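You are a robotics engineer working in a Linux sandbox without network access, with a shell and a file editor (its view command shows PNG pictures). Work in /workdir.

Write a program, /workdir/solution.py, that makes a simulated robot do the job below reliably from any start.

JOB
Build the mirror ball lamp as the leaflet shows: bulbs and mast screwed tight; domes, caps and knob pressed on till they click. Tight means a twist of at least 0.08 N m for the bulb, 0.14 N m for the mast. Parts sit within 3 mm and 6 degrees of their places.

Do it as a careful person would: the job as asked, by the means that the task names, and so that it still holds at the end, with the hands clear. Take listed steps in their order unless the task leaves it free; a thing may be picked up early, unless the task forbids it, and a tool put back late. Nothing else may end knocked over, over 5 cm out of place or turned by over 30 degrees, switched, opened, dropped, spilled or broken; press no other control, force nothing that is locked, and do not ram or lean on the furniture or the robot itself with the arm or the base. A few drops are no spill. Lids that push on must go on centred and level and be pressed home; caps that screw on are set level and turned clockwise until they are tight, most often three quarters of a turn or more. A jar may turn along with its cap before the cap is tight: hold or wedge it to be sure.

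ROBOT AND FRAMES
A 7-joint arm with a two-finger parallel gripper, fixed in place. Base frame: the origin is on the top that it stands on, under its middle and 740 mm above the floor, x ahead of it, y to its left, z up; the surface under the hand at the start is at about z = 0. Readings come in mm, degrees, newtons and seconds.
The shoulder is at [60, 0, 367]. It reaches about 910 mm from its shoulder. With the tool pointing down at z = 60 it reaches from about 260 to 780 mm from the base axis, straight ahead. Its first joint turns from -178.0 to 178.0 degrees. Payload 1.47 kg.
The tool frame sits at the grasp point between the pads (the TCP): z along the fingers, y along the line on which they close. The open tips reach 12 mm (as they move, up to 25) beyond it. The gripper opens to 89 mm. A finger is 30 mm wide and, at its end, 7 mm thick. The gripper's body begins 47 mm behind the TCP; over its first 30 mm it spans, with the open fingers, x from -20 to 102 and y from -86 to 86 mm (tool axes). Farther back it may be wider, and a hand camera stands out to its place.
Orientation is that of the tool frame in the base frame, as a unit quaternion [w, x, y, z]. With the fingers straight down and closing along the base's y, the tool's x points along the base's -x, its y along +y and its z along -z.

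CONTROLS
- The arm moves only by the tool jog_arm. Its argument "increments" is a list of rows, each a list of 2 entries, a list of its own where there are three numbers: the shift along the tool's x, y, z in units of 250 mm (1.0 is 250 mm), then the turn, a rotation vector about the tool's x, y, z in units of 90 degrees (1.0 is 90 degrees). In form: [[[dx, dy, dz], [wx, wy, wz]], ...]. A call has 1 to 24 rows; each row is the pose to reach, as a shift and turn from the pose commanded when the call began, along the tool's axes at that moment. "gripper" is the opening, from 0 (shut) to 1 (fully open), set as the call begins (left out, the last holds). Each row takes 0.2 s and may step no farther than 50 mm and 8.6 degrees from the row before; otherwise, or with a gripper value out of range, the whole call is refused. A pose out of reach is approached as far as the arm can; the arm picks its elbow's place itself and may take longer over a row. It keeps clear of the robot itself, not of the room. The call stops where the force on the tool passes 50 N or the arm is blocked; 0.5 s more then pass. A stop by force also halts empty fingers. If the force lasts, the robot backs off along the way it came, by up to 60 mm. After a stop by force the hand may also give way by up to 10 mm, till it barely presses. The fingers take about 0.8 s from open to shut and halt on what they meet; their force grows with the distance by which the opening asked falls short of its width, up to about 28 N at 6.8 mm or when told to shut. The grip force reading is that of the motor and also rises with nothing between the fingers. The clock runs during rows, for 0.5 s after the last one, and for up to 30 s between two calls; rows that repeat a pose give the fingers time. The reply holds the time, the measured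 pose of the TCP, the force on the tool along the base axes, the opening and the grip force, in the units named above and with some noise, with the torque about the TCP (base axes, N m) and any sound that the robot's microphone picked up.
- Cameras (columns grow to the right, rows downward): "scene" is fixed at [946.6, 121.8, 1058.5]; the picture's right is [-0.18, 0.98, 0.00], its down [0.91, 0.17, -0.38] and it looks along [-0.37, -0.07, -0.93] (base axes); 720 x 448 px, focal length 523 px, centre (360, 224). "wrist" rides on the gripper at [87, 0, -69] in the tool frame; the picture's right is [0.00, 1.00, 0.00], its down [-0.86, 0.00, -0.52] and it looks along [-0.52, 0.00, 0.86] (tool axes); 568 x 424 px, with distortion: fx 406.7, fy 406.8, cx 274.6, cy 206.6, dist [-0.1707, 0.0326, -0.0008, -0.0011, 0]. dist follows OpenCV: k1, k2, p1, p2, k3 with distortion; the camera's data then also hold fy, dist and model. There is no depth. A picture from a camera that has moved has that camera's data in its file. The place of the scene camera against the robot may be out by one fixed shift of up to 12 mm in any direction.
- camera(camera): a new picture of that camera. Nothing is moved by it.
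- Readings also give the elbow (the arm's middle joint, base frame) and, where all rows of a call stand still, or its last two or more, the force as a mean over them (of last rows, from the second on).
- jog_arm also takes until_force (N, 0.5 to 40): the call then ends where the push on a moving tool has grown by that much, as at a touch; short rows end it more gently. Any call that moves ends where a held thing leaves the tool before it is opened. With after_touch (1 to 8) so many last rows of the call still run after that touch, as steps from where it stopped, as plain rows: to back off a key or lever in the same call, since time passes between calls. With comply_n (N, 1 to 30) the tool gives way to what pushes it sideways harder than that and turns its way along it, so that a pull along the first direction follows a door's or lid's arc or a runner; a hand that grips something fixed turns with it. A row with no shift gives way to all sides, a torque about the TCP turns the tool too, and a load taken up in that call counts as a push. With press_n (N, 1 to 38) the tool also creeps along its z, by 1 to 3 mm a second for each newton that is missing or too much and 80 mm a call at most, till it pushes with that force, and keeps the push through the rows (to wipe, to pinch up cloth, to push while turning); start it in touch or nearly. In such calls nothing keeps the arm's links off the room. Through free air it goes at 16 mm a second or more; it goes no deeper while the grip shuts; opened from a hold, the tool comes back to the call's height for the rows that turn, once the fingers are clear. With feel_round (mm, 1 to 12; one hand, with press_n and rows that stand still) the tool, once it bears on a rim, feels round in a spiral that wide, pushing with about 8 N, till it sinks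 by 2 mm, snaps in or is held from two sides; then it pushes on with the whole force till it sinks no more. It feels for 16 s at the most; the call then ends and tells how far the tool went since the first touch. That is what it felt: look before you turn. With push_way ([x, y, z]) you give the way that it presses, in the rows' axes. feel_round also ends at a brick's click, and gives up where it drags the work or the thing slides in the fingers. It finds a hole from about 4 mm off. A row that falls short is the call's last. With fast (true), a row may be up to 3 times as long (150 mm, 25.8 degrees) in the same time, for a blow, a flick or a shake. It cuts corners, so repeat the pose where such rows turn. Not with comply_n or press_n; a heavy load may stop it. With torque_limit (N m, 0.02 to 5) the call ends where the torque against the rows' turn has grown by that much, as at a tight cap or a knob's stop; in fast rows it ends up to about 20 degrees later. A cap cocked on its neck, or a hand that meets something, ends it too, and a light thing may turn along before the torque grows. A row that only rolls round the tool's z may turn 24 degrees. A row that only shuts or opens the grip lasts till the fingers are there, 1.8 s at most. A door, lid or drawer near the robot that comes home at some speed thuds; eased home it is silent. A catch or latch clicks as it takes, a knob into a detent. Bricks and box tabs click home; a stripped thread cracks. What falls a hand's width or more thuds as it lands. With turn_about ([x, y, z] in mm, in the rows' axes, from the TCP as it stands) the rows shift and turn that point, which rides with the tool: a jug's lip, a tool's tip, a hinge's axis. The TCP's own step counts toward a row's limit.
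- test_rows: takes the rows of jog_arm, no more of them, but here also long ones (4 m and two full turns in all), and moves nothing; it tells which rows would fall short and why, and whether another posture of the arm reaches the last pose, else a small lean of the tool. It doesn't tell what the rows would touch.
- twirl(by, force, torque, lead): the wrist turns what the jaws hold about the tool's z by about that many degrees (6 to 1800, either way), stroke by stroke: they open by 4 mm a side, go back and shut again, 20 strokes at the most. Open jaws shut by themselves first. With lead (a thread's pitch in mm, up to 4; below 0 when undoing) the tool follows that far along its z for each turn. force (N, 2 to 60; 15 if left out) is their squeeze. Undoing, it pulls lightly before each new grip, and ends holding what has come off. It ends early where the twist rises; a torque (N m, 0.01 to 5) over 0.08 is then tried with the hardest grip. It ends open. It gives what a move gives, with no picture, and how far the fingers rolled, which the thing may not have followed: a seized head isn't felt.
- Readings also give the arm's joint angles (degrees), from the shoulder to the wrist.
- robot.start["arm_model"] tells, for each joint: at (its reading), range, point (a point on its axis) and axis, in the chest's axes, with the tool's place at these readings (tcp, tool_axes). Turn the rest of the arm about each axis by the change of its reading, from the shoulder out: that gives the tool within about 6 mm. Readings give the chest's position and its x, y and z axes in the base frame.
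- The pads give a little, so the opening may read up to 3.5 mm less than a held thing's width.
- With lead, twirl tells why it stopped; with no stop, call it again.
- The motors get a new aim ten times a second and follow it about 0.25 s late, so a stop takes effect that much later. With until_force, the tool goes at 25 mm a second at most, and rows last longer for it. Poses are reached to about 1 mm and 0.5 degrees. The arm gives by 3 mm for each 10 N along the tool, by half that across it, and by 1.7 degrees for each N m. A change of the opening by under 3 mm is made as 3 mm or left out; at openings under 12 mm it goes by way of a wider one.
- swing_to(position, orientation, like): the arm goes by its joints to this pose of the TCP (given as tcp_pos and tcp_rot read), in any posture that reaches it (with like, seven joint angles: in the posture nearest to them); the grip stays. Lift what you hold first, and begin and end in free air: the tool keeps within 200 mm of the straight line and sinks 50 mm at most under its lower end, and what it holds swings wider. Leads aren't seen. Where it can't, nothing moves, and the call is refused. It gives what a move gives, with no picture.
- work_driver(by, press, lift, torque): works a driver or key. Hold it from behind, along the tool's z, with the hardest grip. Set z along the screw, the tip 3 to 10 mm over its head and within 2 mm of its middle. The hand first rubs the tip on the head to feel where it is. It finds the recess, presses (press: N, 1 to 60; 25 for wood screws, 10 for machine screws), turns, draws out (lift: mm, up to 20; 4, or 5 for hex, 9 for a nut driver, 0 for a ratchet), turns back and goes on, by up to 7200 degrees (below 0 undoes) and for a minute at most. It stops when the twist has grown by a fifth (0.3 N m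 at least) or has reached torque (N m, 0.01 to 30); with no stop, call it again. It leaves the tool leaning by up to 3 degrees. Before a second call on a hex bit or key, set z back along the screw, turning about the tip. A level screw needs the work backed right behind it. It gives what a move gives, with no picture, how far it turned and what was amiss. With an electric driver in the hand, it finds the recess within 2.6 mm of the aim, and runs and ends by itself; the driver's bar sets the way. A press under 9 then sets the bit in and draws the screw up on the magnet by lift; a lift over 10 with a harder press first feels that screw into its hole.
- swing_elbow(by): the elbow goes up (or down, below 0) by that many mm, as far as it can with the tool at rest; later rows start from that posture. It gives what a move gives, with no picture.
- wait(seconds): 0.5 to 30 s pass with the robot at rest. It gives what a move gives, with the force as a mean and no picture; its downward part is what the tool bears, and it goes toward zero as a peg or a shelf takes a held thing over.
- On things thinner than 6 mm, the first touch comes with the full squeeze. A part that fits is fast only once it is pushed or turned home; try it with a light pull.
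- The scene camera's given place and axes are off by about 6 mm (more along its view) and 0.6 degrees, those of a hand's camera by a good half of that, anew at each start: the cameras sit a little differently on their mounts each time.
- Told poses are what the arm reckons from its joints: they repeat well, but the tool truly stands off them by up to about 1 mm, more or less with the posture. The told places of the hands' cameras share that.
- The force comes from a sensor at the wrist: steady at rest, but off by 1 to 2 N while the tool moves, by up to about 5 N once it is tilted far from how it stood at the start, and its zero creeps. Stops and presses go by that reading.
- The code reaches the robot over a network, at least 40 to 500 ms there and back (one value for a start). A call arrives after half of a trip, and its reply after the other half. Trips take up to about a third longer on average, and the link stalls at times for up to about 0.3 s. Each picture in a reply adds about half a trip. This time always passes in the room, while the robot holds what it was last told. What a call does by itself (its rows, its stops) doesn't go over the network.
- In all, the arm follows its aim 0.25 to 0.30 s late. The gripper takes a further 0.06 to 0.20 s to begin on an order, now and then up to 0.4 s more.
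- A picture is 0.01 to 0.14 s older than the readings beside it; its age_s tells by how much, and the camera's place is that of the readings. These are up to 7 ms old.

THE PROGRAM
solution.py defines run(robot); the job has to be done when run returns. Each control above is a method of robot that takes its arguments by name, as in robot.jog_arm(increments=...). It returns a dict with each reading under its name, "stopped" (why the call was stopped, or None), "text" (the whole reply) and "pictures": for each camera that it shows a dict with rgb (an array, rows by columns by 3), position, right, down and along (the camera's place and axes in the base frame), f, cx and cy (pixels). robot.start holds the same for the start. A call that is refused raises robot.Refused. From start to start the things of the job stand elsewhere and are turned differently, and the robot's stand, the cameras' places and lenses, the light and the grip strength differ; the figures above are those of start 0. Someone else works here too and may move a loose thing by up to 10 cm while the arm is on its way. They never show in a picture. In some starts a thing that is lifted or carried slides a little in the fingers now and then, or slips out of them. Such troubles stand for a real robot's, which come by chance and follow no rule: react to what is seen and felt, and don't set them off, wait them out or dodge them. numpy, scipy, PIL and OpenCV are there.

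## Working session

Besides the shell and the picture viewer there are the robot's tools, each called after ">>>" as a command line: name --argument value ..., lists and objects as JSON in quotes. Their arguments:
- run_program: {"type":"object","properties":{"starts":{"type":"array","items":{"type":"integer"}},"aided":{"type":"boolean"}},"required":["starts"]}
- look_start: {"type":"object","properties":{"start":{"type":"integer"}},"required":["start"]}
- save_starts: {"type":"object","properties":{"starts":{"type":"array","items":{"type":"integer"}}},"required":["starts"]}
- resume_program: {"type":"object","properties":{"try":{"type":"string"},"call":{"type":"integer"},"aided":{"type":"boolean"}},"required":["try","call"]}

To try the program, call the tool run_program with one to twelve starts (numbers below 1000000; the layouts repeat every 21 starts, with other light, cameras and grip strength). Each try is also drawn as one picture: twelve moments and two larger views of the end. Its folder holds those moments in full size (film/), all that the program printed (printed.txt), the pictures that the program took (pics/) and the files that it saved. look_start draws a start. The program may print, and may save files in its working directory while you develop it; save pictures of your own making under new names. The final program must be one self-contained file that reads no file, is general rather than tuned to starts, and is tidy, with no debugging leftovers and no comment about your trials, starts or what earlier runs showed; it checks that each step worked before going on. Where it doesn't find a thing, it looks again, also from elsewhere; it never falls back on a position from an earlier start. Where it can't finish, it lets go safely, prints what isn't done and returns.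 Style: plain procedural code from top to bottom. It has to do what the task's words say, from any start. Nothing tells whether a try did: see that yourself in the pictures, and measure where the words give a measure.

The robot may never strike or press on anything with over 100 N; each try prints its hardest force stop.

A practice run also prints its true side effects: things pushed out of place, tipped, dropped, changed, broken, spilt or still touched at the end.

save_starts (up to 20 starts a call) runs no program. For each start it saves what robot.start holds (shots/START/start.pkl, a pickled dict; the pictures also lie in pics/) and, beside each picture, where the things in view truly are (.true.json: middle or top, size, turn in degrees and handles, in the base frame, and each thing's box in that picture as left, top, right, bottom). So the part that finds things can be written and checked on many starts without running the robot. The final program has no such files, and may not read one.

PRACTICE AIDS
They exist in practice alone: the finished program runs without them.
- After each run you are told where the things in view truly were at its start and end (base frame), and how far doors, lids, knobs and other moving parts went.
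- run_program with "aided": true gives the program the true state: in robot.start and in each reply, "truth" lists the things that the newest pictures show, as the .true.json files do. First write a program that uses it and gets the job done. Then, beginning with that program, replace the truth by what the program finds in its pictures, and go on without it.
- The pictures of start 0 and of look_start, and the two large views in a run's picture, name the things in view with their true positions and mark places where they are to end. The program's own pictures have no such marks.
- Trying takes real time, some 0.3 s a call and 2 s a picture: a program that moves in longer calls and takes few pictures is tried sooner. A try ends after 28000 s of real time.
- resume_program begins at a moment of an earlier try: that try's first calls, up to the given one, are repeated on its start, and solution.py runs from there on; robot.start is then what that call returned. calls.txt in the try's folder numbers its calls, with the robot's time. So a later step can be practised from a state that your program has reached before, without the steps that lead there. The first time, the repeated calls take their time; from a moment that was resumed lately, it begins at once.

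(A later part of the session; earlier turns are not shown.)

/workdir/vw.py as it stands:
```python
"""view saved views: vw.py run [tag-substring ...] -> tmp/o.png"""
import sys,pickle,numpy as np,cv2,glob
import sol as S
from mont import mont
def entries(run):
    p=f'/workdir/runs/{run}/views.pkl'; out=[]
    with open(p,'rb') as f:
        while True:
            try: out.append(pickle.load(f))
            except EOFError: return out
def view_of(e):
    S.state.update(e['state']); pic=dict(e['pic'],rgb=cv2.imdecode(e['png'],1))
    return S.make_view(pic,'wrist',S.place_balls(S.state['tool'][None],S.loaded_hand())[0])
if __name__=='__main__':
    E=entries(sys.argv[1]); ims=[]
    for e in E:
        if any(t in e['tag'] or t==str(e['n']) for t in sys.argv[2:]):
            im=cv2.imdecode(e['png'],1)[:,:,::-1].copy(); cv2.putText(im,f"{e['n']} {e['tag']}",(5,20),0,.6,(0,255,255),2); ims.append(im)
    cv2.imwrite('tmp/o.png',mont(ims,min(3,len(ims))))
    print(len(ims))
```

```bash
cd /workdir; for d in runs/045_start*; do echo $d $(grep -E " twist | twirled| nut " $d/dbg.txt | awk '/twirled/{last=$3} /nut/{printf "| tw %s nut: ", last} /twist [-0-9]/{printf "%s ", $3}'); done
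```

```text
runs/045_start178 | tw 4.4 nut: 0.04 0.05 0.13 0.13 0.17 0.22 0.27
runs/045_start179 | tw 3.1 nut: -0.01 -0.02 -0.05 0.0 0.02 -0.0 0.02 -0.02 0.01 -0.02 -0.0 -0.0 0.0 -0.04 | tw 3.1 nut: 0.03 0.01 0.03 0.05 0.01 0.05 0.06 0.04 0.05 0.06 0.05 0.06 0.03 0.04 | tw 3.1 nut: -0.01 0.01 0.03 0.06 0.03 0.09 0.13 0.19 0.17 0.25 0.24 0.21 0.25 0.16
runs/045_start180 | tw 4.1 nut: 0.07 0.09 0.09 0.12 0.17 0.22 0.22 0.26 0.21 0.41
runs/045_start181 | tw 3.2 nut: 0.11 0.07 0.11 0.14 0.17 0.11 0.17 0.16 0.19 0.17 0.37
runs/045_start182 | tw 2.2 nut: -0.0 -0.01 0.01 0.02 0.02 0.0 0.01 0.03 0.04 0.07 0.06 0.1 0.1 0.09 | tw 2.2 nut: 0.11 0.15 0.18 0.2 0.2 0.22 0.21 0.27
runs/045_start183 | tw 3.5 nut: 0.1 0.16 0.15 0.17 0.22 0.26 0.24 0.26 0.4
runs/045_start184 | tw 3.2 nut: 0.04 0.01 0.03 0.02 0.02 0.03 0.0 0.03 0.03 0.07 0.03 0.04 0.06 0.11 | tw 3.2 nut: 0.12 0.11 0.13 0.13 0.2 0.2 0.23 0.24 0.26
runs/045_start185 | tw 4.9 nut: 0.05 0.1 0.09 0.16 0.16 0.2 0.22 0.22 0.32
runs/045_start186 | tw 4.3 nut: 0.05 0.08 0.11 0.15 0.15 0.18 0.19 0.26
runs/045_start187 | tw 4.1 nut: 0.11 0.14 0.17 0.15 0.19 0.23 0.24 0.22 0.39
runs/045_start188 | tw 3.4 nut: 0.04 0.08 0.1 0.19 0.18 0.21 0.22 0.24 0.19 0.23 0.32
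runs/045_start189 | tw 3.9 nut: 0.02 0.02 0.06 0.19 0.16 0.16 0.21 0.19 0.27
```

```bash
cd /workdir; export PYTHONPATH=.:$PYTHONPATH; cat drops.py; grep -l "slipped out" runs/*/printed.txt | wc -l; for f in $(grep -l "slipped out" runs/0[3-4]*/printed.txt); do echo $(dirname $f | cut -c6-) $(grep -h "slipped out" $f | sed 's/ slipped.*//; s/.*: the //' | tr '\n' ',') $(tail -1 $f | cut -c1-30); done
```

```text
"""drops.py RUN: per step with a drop or failure: where it fell, outcome"""
import sys,glob,re,pickle,numpy as np,collections
from vw import entries
import sol as S
NAME={'knob':'speed knob','top cap':'tip cap','ball':'mirror ball'}
for d in sorted(glob.glob(f'runs/{sys.argv[1]}_start*')):
    L=open(d+'/dbg.txt').read().splitlines(); E=entries(d[5:]); print('##',d[5:])
    idx=[i for i,l in enumerate(L) if 'checkpoint before' in l]+[len(L)]
    for a,b in zip(idx,idx[1:]):
        seg=L[a:b]; tr=[l.split('TROUBLE ')[1] for l in seg if 'TROUBLE' in l]
        dr=[l for l in seg if ' DROP ' in l]
        if not dr and len(tr)<3: continue
        kind=L[a].split(' ',4)[4]; where=''
        if dr:
            n=int(dr[0].split('|')[0]); n2=int(L[b-1].split('|')[0]); p=np.array(eval(re.search(r'\[.*\]',dr[0])[0])); k=dr[0].split('DROP ')[1].split(' [')[0]
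            e0=[e for e in E if e['n']>n][0]
            others=[S.middle_of(k,t['pose']) for t in e0['state']['things'] if t['kind']==k and t['pose'] is not None]
            for e in E:
                if n<e['n']<=n2:
                    c=[t for t in e['truth'] or [] if t['name']==NAME.get(k,k) and all(np.linalg.norm(np.array(t['centre'])-o)>12 for o in others)]
                    if c:
                        t=c[0]; q=np.array(t['centre']); l=S.apply(S.inverse(e['state']['lamp']['pose']),q)
                        where=f"{k if k!=kind else ''} z{p[2]:.0f} went {np.linalg.norm((q-p)[:2]):.0f} r{np.hypot(*q[:2]):.0f} lamp{l.round().astype(int).tolist()} tilt{t['tilt']}"; break
            else: where=f'z{p[2]:.0f} never seen'
        c=collections.Counter(re.sub(r'the |is |\b'+kind+r'\b','',t)[:22].strip() for t in tr if 'dropped' not in t and 'FAILED' not in t)
        print(' ','FAIL' if any('FAILED' in t for t in tr) else 'ok  ',L[a].split('|')[0],kind,where.replace(', ',','),'|',', '.join(f'{v}x {k}' for k,v in c.items()))
30
030_start110 ball,ball, Not done: ball, top cap
030_start115 ball, Not done: ball, top cap
030_start121 green dome, The lamp is built.
036_start124 mast, The lamp is built.
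036_start125 reflector,collar, Not done: collar, ball, top ca
036_start129 collar, The lamp is built.
037_start10 fuse,fuse,mast,yellow dome, failed ['fuse', 'fuse cap', 't
037_start13 fuse,reflector,collar, failed ['fuse', 'reflector', '
037_start16 fuse,fuse, failed ['fuse', 'top cap']
037_start4 fuse,fuse,fuse,fuse,fuse,fuse,fuse,fuse,fuse,fuse,fuse, failed ['fuse', 'fuse cap', 't
037_start7 fuse,fuse,mast,collar, failed ['fuse', 'ball']
040_start134 ball, Not done: ball, top cap
041_start156 ball, Not done: ball, top cap
041_start161 ball, The lamp is built.
043_start168 fuse cap,top cap,top cap, Not done: top cap
043_start170 bulb, Not done: bulb, mast, blue dom
043_start172 ball,ball, The lamp is built.
043_start173 ball, The lamp is built.
043_start177 green dome, The lamp is built.
045_start180 mast, The lamp is built.
045_start189 blue dome, The lamp is built.
047_start190 ball, The lamp is built.
047_start193 yellow dome,yellow dome, Not done: yellow dome, red dom
047_start197 ball, The lamp is built.
```

```bash
cd /workdir; for r in 040_start134 041_start156 041_start161 043_start172 043_start173; do echo "## $r"; grep -B6 "TROUBLE the ball slipped" runs/$r/dbg.txt | cut -c1-230; done; grep -c CARRY_PIECE runs/04[0135]_start1*/solution.py | awk -F'[/:]' '{print $2,$4}' | tr '\n' ' '
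```

```text
## 040_start134
709|1445 seated collar [0.01,0.3,-0.09] [0.96,0.85,0.47] err -
709|1445 checkpoint before 17 ball
709|1445 ===== ball c4.4/sl30/tilt30/o18 877.6
713|1452 refit ball [1.0,-1.9,0.0] turn 0.08 score 0.65 of 0.59 err -
717|1460 grip ball 20.0 expected 20.0 F [1.0,-0.6,-0.7]
718|1461    . z 163.4 F [0.9,-0.4,-0.8] T [0.1,0.06,0.03] w 0.0 {'stopped': 'row 5: the held thing left the tool'}
718|1461 TROUBLE the ball slipped out of the fingers
## 041_start156
778|1567 ===== ball c2.3/sl-0/tilt0/o18 411.8
782|1573 refit ball [1.4,2.3,0.0] turn 0.2 score 0.67 of 0.72 err -
786|1580 grip ball 20.0 expected 20.0 F [-0.4,0.8,-0.2]
787|1582 carry 1.5
789|1585    . z 293.5 F [-0.8,0.5,-0.2] T [-0.09,-0.13,0.01] w 0.0 {'stopped': 'the held thing left the tool','heard': 'thud'}
790|1587    . z 290.8 F [0.3,0.5,0.0] T [-0.07,0.04,0.0] w 0.0 {'stopped': 'the held thing left the tool','heard': 'thud,thud'}
790|1587 TROUBLE the ball slipped out of the fingers
## 041_start161
721|1481 ===== ball c2.4/sl-10/tilt10/o18 377.0
725|1486 refit ball [2.7,-1.4,0.0] turn 0.08 score 0.48 of 0.72 err -
729|1494 grip ball 18.5 expected 20.0 F [-0.3,-0.3,-0.1]
730|1496 carry 2.7
731|1497    . z 161.1 F [-0.3,-0.1,-0.4] T [-0.02,-0.06,0.0] w 0.0 {'stopped': 'the held thing left the tool'}
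732|1499    . z 161.0 F [-0.5,-0.2,-0.6] T [0.0,-0.09,0.01] w 0.0 {'stopped': 'the held thing left the tool'}
732|1499 TROUBLE the ball slipped out of the fingers
## 043_start172
804|1623 ===== ball c2.3/sl-0/tilt0/o18 648.6
808|1630 refit ball [0.0,-1.3,-0.0] turn 0.28 score 0.62 of 0.69 err -
812|1639 grip ball 20.1 expected 20.0 F [0.7,-0.2,0.2]
813|1640 carry 1.8
814|1641    . z 161.2 F [0.9,0.1,0.1] T [-0.02,0.13,-0.01] w 0.0 {'stopped': 'the held thing left the tool'}
815|1644    . z 161.3 F [0.7,0.1,0.2] T [-0.03,0.11,-0.01] w 0.0 {'stopped': 'the held thing left the tool'}
815|1644 TROUBLE the ball slipped out of the fingers
--
823|1657 found ball 0.58 [671.3,200.8,42.9] err -
823|1657 ===== ball NONE 700.7
823|1657 rearrange c3.0/sl50/tilt11/o11 True
826|1664 refit ball [0.76,-0.08,0.24] turn 1.3 score 0.34 of 0.58 err -
831|1674 grip ball 74.8 expected 78.0 F [0.4,0.3,0.6]
832|1676    . z 104.2 F [0.2,-0.2,0.4] T [0.01,0.05,-0.03] w 21.8 {'stopped': 'row 4: the held thing left the tool'}
832|1676 TROUBLE the ball slipped out of the fingers
## 043_start173
458|866 checkpoint before 11 mast
458|866 near ball 858.1
458|866 rearrange c3.1/sl20/tilt20/o18 True
461|870 refit ball [1.2,0.7,0.0] turn 0.11 score 0.61 of 0.75 err -
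468|880 grip ball 18.2 expected 20.0 F [0.8,-0.2,-0.4]
469|881    . z 163.0 F [0.2,-0.1,-0.2] T [0.0,0.01,-0.01] w 0.0 {'stopped': 'row 4: the held thing left the tool'}
469|881 TROUBLE the ball slipped out of the fingers
040_start132 0 040_start133 0 040_start134 0 040_start135 0 040_start136 0 040_start137 0 040_start138 0 040_start139 0 040_start140 0 040_start141 0 041_start147 0 041_start148 0 041_start152 0 041_start155 0 041_start156 0 041_start160 0 041_start161 0 041_start162 0 041_start165 0 041_start167 0 043_start168 2 043_start169 2 043_start170 2 043_start171 2 043_start172 2 043_start173 2 043_start174 2 043_start175 2 043_start176 2 043_start177 2 045_start178 2 045_start179 2 045_start180 2 045_start181 2 045_start182 2 045_start183 2 045_start184 2 045_start185 2 045_start186 2 045_start187 2 045_start188 2 045_start189 2 
```

```bash
cd /workdir; for d in runs/0{30,36,40,41,43,45}_start*; do [ -f $d/dbg.txt ] && awk -v d=${d#runs/} '/===== ball c|near ball/{m=""} /===== ball c|rearrange c/{p=$0; sub(/.* c/,"c",p); split(p,a," "); pl=a[1]} /grip ball/{w=$4; on=1; next} on&&/held ball/{print d, pl, w, "ok", $5, $7; on=0} on&&/TROUBLE/{print d, pl, w, "TROUBLE", $4,$5,$6; on=0}' $d/dbg.txt; done | cut -c1-100 | awk '{print}' | sort -k3,3n | head -120
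```

```text
030_start110 c12.2/sl80/tilt36/o14 0.0 TROUBLE fingers did not
030_start110 c9.5/sl-80/tilt40/o14 0.0 TROUBLE fingers did not
030_start110 c9.5/sl80/tilt36/o14 0.0 TROUBLE fingers did not
030_start115 c11.3/sl100/tilt18/o14 0.0 TROUBLE fingers did not
030_start115 c11.6/sl-100/tilt18/o14 0.0 TROUBLE fingers did not
030_start115 c4.1/sl-100/tilt15/o14 0.0 TROUBLE fingers did not
030_start115 c8.2/sl100/tilt24/o14 0.0 TROUBLE fingers did not
030_start115 c8.8/sl-100/tilt24/o14 0.0 TROUBLE fingers did not
041_start155 c2.4/sl-0/tilt0/o18 0.0 TROUBLE fingers did not
043_start176 c2.4/sl-0/tilt0/o18 0.0 TROUBLE fingers did not
030_start110 c11.7/sl-80/tilt40/o14 14.3 TROUBLE fingers did not
030_start110 c11.7/sl-90/tilt32/o14 14.3 TROUBLE fingers did not
030_start110 c13.9/sl-100/tilt32/o14 16.5 TROUBLE ball slipped out
036_start124 c2.5/sl10/tilt10/o18 18.2 ok [1.3,0.1,-0.6] 0.15
043_start173 c3.1/sl20/tilt20/o18 18.2 TROUBLE ball slipped out
030_start103 c2.5/sl10/tilt10/o18 18.3 ok [-0.6,-0.1,-1.1] 1.4
043_start174 c2.3/sl-0/tilt0/o18 18.3 ok [-0.87,0.16,-0.41] 0.32
041_start148 c2.6/sl20/tilt20/o18 18.4 ok [0.6,1.4,-0.2] 0.89
043_start172 c2.4/sl-0/tilt0/o18 18.4 ok [0.97,-0.07,-0.85] 0.15
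045_start180 c2.3/sl-0/tilt0/o18 18.4 ok [0.4,-2.0,0.7] 0.75
045_start184 c2.4/sl-10/tilt10/o18 18.4 ok [0.38,-0.47,-0.82] 0.15
045_start185 c2.0/sl-10/tilt10/o18 18.4 ok [-0.34,0.16,0.49] 0.35
045_start186 c2.4/sl-10/tilt10/o18 18.4 ok [0.0,-0.24,-0.83] 0.27
041_start161 c2.4/sl-10/tilt10/o18 18.5 TROUBLE ball slipped out
041_start161 c2.5/sl10/tilt10/o18 18.5 ok [0.46,0.96,0.27] 0.48
045_start184 c2.4/sl20/tilt20/o18 18.7 ok [0.74,-0.23,0.04] 0.36
036_start123 c2.6/sl10/tilt10/o18 18.8 ok [0.78,0.85,-0.6] 0.32
040_start135 c2.5/sl10/tilt10/o18 18.8 ok [-0.03,0.57,-0.45] 0.46
040_start139 c2.4/sl-0/tilt0/o18 18.8 ok [1.3,0.5,0.3] 0.52
041_start165 c2.4/sl-10/tilt10/o18 18.8 ok [-0.3,-0.42,-0.2] 0.21
043_start169 c2.5/sl20/tilt20/o18 18.8 ok [0.64,-0.65,-0.2] 0.89
040_start132 c2.3/sl-0/tilt0/o18 18.9 ok [0.3,1.2,0.7] 0.39
045_start181 c2.4/sl-0/tilt0/o18 18.9 ok [0.33,0.95,-0.89] 0.17
030_start91 c2.3/sl-0/tilt0/o18 19.1 ok [-0.92,0.1,-0.17] 0.52
036_start126 c2.4/sl-0/tilt0/o18 19.1 ok [-0.16,0.99,0.67] 0.24
041_start152 c2.5/sl-10/tilt10/o18 19.1 ok [-0.25,-0.91,-0.62] 0.35
041_start152 c3.8/sl20/tilt20/o18 19.1 ok [0.8,-0.3,-0.31] 0.59
045_start178 c2.3/sl-0/tilt0/o18 19.1 ok [-0.24,0.46,0.11] 0.24
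030_start110 c4.3/sl20/tilt20/o18 19.2 TROUBLE ball slipped out
036_start129 c6.2/sl-30/tilt30/o18 19.2 ok [0.48,-0.09,-0.34] 0.24
043_start171 c6.1/sl-30/tilt30/o18 19.2 ok [-1.7,-0.0,0.6] 1.0
043_start177 c2.4/sl-0/tilt0/o18 19.2 ok [-0.67,-0.23,-0.6] 0.29
036_start131 c4.2/sl20/tilt20/o18 19.3 ok [-1.8,1.8,-0.1] 1.2
040_start133 c2.3/sl-0/tilt0/o18 19.4 ok [-0.14,-0.63,-0.14] 0.35
043_start173 c1.5/sl-10/tilt22/o18 19.4 ok [-0.01,0.3,0.32] 0.04
036_start128 c2.4/sl-0/tilt0/o18 19.5 ok [0.98,0.77,-0.95] 0.35
041_start167 c2.3/sl-0/tilt0/o18 19.5 ok [1.8,-0.7,-0.2] 0.75
030_start106 c3.5/sl20/tilt20/o18 19.6 ok [0.81,0.74,-0.05] 0.61
030_start97 c2.3/sl-0/tilt0/o18 19.6 ok [0.17,0.25,0.15] 0.05
036_start122 c2.7/sl10/tilt10/o18 19.6 ok [-1.0,-0.89,-0.48] 0.51
036_start127 c3.4/sl20/tilt20/o18 19.6 ok [1.2,-0.4,0.1] 0.83
041_start156 c1.4/sl-10/tilt10/o18 19.6 ok [-1.2,0.5,-0.6] 0.54
043_start177 c1.4/sl-10/tilt10/o18 19.6 ok [0.7,0.39,0.91] 0.19
045_start182 c2.4/sl-10/tilt10/o18 19.6 ok [-0.16,0.38,0.21] 0.23
045_start187 c2.5/sl10/tilt10/o18 19.6 ok [0.3,1.3,-0.7] 0.31
041_start148 c2.4/sl-0/tilt0/o18 19.7 ok [1.5,-0.4,0.4] 0.67
041_start155 c2.4/sl-0/tilt0/o18 19.7 ok [0.67,-0.64,0.15] 0.41
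041_start160 c2.4/sl-0/tilt0/o18 19.7 ok [0.11,0.28,-0.42] 0.29
043_start175 c2.3/sl-0/tilt0/o18 19.7 ok [0.04,-0.96,0.25] 0.45
045_start179 c2.3/sl-0/tilt0/o18 19.7 ok [-0.55,-0.53,-0.12] 0.33
045_start185 c2.5/sl-0/tilt0/o18 19.7 ok [0.65,-0.76,-0.24] 0.34
036_start130 c2.3/sl-0/tilt0/o18 19.8 ok [1.3,0.6,0.4] 0.53
040_start140 c5.3/sl40/tilt40/o18 19.8 ok [-1.0,0.5,-0.2] 0.25
043_start173 c2.5/sl-10/tilt10/o18 19.8 ok [0.16,-0.49,-0.07] 0.24
030_start115 c2.4/sl-0/tilt0/o18 19.9 TROUBLE ball slipped out
040_start138 c2.3/sl-0/tilt0/o18 19.9 ok [0.06,-0.54,0.41] 0.09
041_start147 c2.4/sl-0/tilt0/o18 19.9 ok [-0.4,-1.2,0.1] 0.8
041_start161 c4.6/sl40/tilt40/o18 19.9 ok [-0.2,1.2,0.0] 0.7
045_start182 c4.6/sl40/tilt40/o18 19.9 ok [0.28,-0.21,0.07] 0.55
045_start188 c2.3/sl-0/tilt0/o18 19.9 ok [-0.42,-0.67,-0.8] 0.11
040_start134 c4.4/sl30/tilt30/o18 20.0 TROUBLE ball slipped out
040_start137 c2.3/sl-0/tilt0/o18 20.0 ok [-0.53,-0.69,-0.44] 0.42
041_start156 c2.3/sl-0/tilt0/o18 20.0 TROUBLE ball slipped out
041_start162 c2.3/sl20/tilt20/o18 20.0 ok [-1.5,-1.0,0.2] 1.0
041_start162 c2.4/sl-0/tilt0/o18 20.0 ok [-0.35,0.58,-0.61] 0.04
041_start165 c1.8/sl-10/tilt10/o18 20.0 ok [-0.41,-0.51,0.14] 0.44
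043_start168 c2.3/sl-0/tilt0/o18 20.0 ok [0.9,-0.8,-1.1] 0.12
043_start169 c2.4/sl-0/tilt0/o18 20.0 ok [-0.04,0.86,-0.85] 0.03
043_start176 c2.4/sl-0/tilt0/o18 20.0 ok [0.94,0.58,-0.98] 0.46
043_start176 c3.5/sl30/tilt30/o18 20.0 ok [0.4,-1.0,-0.2] 0.94
045_start183 c2.3/sl20/tilt20/o18 20.0 ok [0.58,-0.37,-0.27] 0.32
045_start183 c2.4/sl-0/tilt0/o18 20.0 ok [-1.4,-0.3,-1.7] 0.26
045_start186 c1.6/sl-10/tilt10/o18 20.0 ok [-0.06,-0.13,0.17] 0.2
045_start189 c2.4/sl-0/tilt0/o18 20.0 ok [0.99,0.57,-0.44] 0.33
030_start121 c3.2/sl20/tilt20/o18 20.1 ok [-0.1,1.1,0.1] 0.59
040_start136 c2.4/sl-0/tilt0/o18 20.1 ok [0.6,-1.1,0.0] 0.59
041_start155 c3.5/sl30/tilt30/o18 20.1 ok [-2.0,-3.1,0.3] 1.6
043_start172 c2.3/sl-0/tilt0/o18 20.1 TROUBLE ball slipped out
043_start172 c3.0/sl50/tilt11/o11 74.8 TROUBLE ball slipped out
041_start161 c10.0/sl70/tilt51/o11 75.9 ok [-0.4,-0.35,0.14] 0.19
043_start172 c8.5/sl70/tilt49/o11 76.8 ok [-0.19,0.19,-0.71] 0.76
043_start172 c1.6/sl120/tilt0/o11 77.2 ok [-2.8,-3.1,8.2] 6.4
```

```bash
cd /workdir; cmp solution.py runs/047_start201/solution.py && echo same; grep -niE "trial|earlier run|practice|start [0-9]|layout|debug|todo|seed|simul|inject" solution.py; echo ---; grep -n "print(" solution.py; echo ---; python3 -m pyflakes solution.py 2>&1 | head; sed -n 1275,1480p solution.py
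```

```text
same
241:def solve_joints(targets, seeds, rounds=30, settle=0.25):
242:    """Damped least squares from the seeds. Spare freedom keeps the elbow up and the joints off their limits."""
243:    q = np.array(seeds, float)
272:    seeds = np.zeros((len(targets), 7))
273:    seeds[:, 0], seeds[:, 1] = np.degrees(bearing), np.interp(reach, [150, 650], [-5, 60])
274:    seeds[:, 3] = np.interp(reach, [150, 650], [160, 60])
276:    seeds[:, 5] = np.degrees(np.arctan2(outward, targets[:, 2, 2])) % 360 - seeds[:, 1] - seeds[:, 3]
277:    local = tool_poses(seeds)[:, :3, :3].transpose(0, 2, 1) @ targets[:, :3, :3]
278:    seeds[:, 6] = np.degrees(np.arctan2(local[:, 1, 0] - local[:, 0, 1], local[:, 0, 0] + local[:, 1, 1]))
279:    return solve_joints(targets, seeds)
---
1329:        print(trouble)
2050:        print(trouble)
2452:            print(f"{kind}: {trouble}")
2462:        print(trouble)
2470:        print(trouble)
2481:        print(trouble)
2483:    print("Not done: " + ", ".join(kind for kind, _ in STEPS[done:]) if STEPS[done:] else "The lamp is built.")
---
python3.13: No module named pyflakes
# ---------------------------------------------------------------- looking

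SEARCH_ORDER = ["blue dome", "green dome", "yellow dome", "red dome", "ball", "fuse cap", "collar", "top cap", "mast",
                "bulb", "reflector", "knob", "fuse"]
CONVINCING = {"lamp": 0.15, "rack": 0.6, "leaflet": 0.31}  # The least support at which a big thing counts as found.


def take_view(robot):
    """A picture of the hand's camera, with the hand and what it holds masked."""
    picture = robot.camera(camera="wrist")["pictures"]["wrist"]
    return make_view(picture, "wrist", place_balls(state["tool"][None], loaded_hand())[0])


def sight_line():
    """The frame in the tool's axes whose z is the camera's line of sight, or the freest one past a held part."""
    if not state["held"]:
        return state["camera_mount"]
    probe = dict(state["empty_view"], pose=state["camera_mount"])
    room = cv2.distanceTransform(np.pad(~cover(probe, loaded_hand()), 1).astype(np.uint8), cv2.DIST_L2, 3)
    row, column = np.unravel_index(room.argmax(), room.shape)
    return state["camera_mount"] @ pose([0, 0, 0], swing_onto(UP, np.linalg.solve(probe["lens"], [column, row, 1])))


def viewpoints(points, distance, leans, yaw_step=30):
    """Tool poses from which the hand's camera looks at the points, and the lean of each."""
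    cameras, slants = [], []
    for point in points:
        for lean in leans:
            for way in range(0, 360, 60) if lean else [0]:
                along = turn(heading(way), lean) @ -UP
                for yaw in range(0, 360, yaw_step):
                    cameras.append(pose(point - along * distance, axes_from(along, heading(yaw))))
                    slants.append(lean)
    return np.array(cameras) @ inverse(sight_line()), np.array(slants)


def free_postures(tools, gap=25):
    """Joint angles for these tool poses, and their cost: infinite if out of reach or too near something."""
    joints, reached = postures(tools)
    costs = np.full(len(tools), np.inf)
    usable = np.flatnonzero(reached)
    usable = usable[posture_clearance(joints[usable]) > gap]
    costs[usable] = posture_cost(joints[usable]) + np.abs(joints[usable] - state["joints"]).max(axis=1) / 120
    return joints, costs


def arrive(robot, joints):
    """Tries to take the arm to a posture for which there are others, and tells whether it got there."""
    held = state["held"]
    try:
        travel(robot, joints)
    except Trouble as trouble:
        if held and not state["held"]:
            raise
        print(trouble)
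        return False
    return True


def table_cells(views):
    """Spots on the table, 20 mm apart: all that lie within the outline of what the pictures show of it."""
    xs, ys = np.meshgrid(np.arange(-500, 1000, 20.0), np.arange(-1000, 1000, 20.0))
    cells = np.column_stack([xs.ravel(), ys.ravel(), 0 * xs.ravel()])
    brown = np.zeros(len(cells), bool)
    for view in views:
        pixels = project(view, cells)
        brown |= shown(view, pixels) & (sample(view["colours"]["table"], pixels) > 0.7)
    brown = cv2.morphologyEx(brown.reshape(xs.shape).astype(np.uint8), cv2.MORPH_OPEN, np.ones((2, 2)), anchor=(0, 0))
    labels = cv2.connectedComponents(cv2.dilate(brown, np.ones((5, 5))))[1] * brown
    largest = labels == 1 + np.bincount(labels.ravel())[1:].argmax()
    outline = cv2.convexHull(cv2.findNonZero(largest.astype(np.uint8)))
    return cells[cv2.fillConvexPoly(np.zeros_like(brown), outline, 1).ravel() > 0]


def survey(robot, cells, distance=445):
    """Takes pictures from high up until the table within reach has been seen. Yields each as it comes."""
    reach = np.hypot(cells[:, 0], cells[:, 1])
    unseen = cells[(reach < 930) & (stand_clearance(np.c_[cells + UP * 80, 0 * reach][:, None]) > 0)]
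    tools, slants = viewpoints(unseen[::17], distance, (0, 16), 60)
    joints, costs = free_postures(tools)
    usable = np.isfinite(costs)
    tools, joints, slants = tools[usable], joints[usable], slants[usable]
    probe = dict(state["empty_view"])
    sights = []
    for tool in tools:
        probe["pose"] = tool @ state["camera_mount"]
        sights.append(shown(probe, project(probe, unseen)))
    sights, wanted = np.array(sights), np.ones(len(unseen), bool)
    while True:
        gains = (sights & wanted).sum(axis=1)
        moves = np.abs(joints - state["joints"]).max(axis=1)
        best = (gains * (1 - slants / 200) / (1 + 0.1 * posture_cost(joints) + moves / 600)).argmax()
        if gains[best] < 8:
            return
        if arrive(robot, joints[best]):
            wanted &= ~sights[best]
            yield take_view(robot)
        sights[best] = False


def look_at(robot, point, distance, leans=(0, 20), unlike=(), axis=None):
    """A picture of this point from an easy posture.

    If it can be, it is taken from another side than the given pictures, and from near either end of the given axis.
    """
    for farther in (1, 1.25, 1.6, 2.2):
        tools, slants = viewpoints([point], distance * farther, leans)
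        joints, costs = free_postures(tools)
        costs += slants / 40
        if axis is not None:
            costs += 12 * ramp(np.abs((tools @ sight_line())[:, :3, 2] @ axis), 0.7, 0.4)
        for view in unlike:
            turns = np.linalg.norm(turn_vector(view["tool"][:3, :3].T @ tools[:, :3, :3]), axis=1)
            costs += 6 * np.exp(-(turns / 60) ** 2)
        if np.isfinite(costs.min()) and arrive(robot, joints[costs.argmin()]):
            return take_view(robot)
    raise Trouble("no place to look from")


def look_closely(robot, point):
    """Two pictures of this point from close above it."""
    first = look_at(robot, point, 230, (0, 12, 25))
    return [first, look_at(robot, point, 230, (15, 25), [first])]


def mask_before(view, point, skip):
    """The mask of the hand and of the things that stand between the camera and this point."""
    eye = view["pose"][:3, 3]
    nearer = [thing for thing in obstacles(skip)
              if np.linalg.norm(apply(thing["pose"], bounds_of(thing["kind"])[0]) - eye) < np.linalg.norm(point - eye)
              and not (thing["kind"] in FLOORS and over(thing, point)[0])]
    return view["hidden"] | silhouettes(view, nearer)


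def fit_loose(views, thing, frame, either_way):
    """Fits a part that lies about there to these pictures. Gives its pose and its match."""
    masks = [mask_before(view, middle_of(thing["kind"], frame), [thing]) for view in views]
    return fit_resting(views, masks, thing["kind"], frame, either_way)


def tell_ends(robot, thing):
    """Settles which end of a loose part is which. A short, plain one tells it only by its hole, seen aslant."""
    kind, frame = thing["kind"], thing["pose"]
    if kind in ("knob", "fuse cap", "reflector", "top cap"):
        middle, over_end = middle_of(kind, frame), pose(UP * length_of(kind), turn([1, 0, 0], 180))
        view = look_at(robot, middle, 210, (35, 50), axis=frame[:3, 2])
        hidden = mask_before(view, middle, [thing])
        fitted, score = fit_resting([view], [hidden], kind, frame, False)
        holes = [hole_match(view, kind, way, hidden) for way in (fitted, fitted @ over_end)]
        if score > 0.4 and abs(unit(view["pose"][:3, 3] - middle) @ frame[:3, 2]) > 0.5 and holes[1] > holes[0]:
            thing["pose"] = frame @ over_end
    thing["ends_known"] = True


def set_lamp(frame):
    """Notes where the lamp stands, and with it the parts that are on it."""
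    state["lamp"]["pose"] = frame
    for thing in state["things"]:
        if thing["seat"] is not None:
            thing["pose"] = frame @ thing["seat"]


def seated(kind, spot):
    """The part of this kind that is on the lamp at this spot, if any."""
    return next((thing for thing in state["things"] if thing["kind"] == kind and thing["seat"] is not None
                 and np.allclose(thing["seat"][:2, 3], spot)), None)


def place_fuse():
    """A fuse that is still in the rack stands in its hole."""
    for thing in state["things"]:
        if thing["racked"]:
            thing["pose"] = shifted(state["rack"]["pose"], UP * 5)


def loose(kind=None):
    return [thing for thing in state["things"]
            if thing["kind"] in PARTS and thing["seat"] is None and kind in (None, thing["kind"])]


def on_table(spots):
    return over_table(spots, 25)


def strayed(thing):
    """Whether a loose part is known to lie on the lamp."""
    return thing["pose"] is not None and over(state["lamp"], middle_of(thing["kind"], thing["pose"]))[0]


def take_stock(views, fallen):
    """Finds all parts that lie loose on the table anew in these pictures."""
    things = [thing for thing in loose() if not (thing is state["held"] or thing["racked"] or strayed(thing))]
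    for thing in things:
        thing["pose"] = None
    for kind in SEARCH_ORDER:
        lost = [thing for thing in things if thing["kind"] == kind]
        found = detect(views, kind, resting_rises(kind, fallen), on_table) if lost else []
        for thing, (frame, score) in zip(lost, found):
            if score > (0.33 if PARTS[kind]["colour"] in HUES else 0.5):
                thing.update(pose=frame, match=min(score, 0.75), ends_known=not (fallen or on_its_side(kind, frame)))


def find_big(robot, views, kind, more=()):
    """The pose of the lamp, the rack or the leaflet. Surveys the table again while the pictures leave it in doubt."""
    for distance in (500, 470, 445):
        frame, support = locate_big([*views, *more], kind)
```

```bash
cd /workdir; python3 - <<'EOF'
import cv2,numpy as np
ims=[]
for s in range(190,202):
    im=cv2.imread(f'runs/047_start{s}/film.png'); c=im[600:1000,692:1230].copy()
    c=cv2.resize(c,None,fx=.75,fy=.75,interpolation=cv2.INTER_AREA); cv2.putText(c,str(s),(5,22),0,.8,(255,255,255),2); ims.append(c)
cv2.imwrite('tmp/o.png',np.vstack([np.hstack(ims[i:i+4]) for i in (0,4,8)]))
EOF
```

```text
(no output)
```

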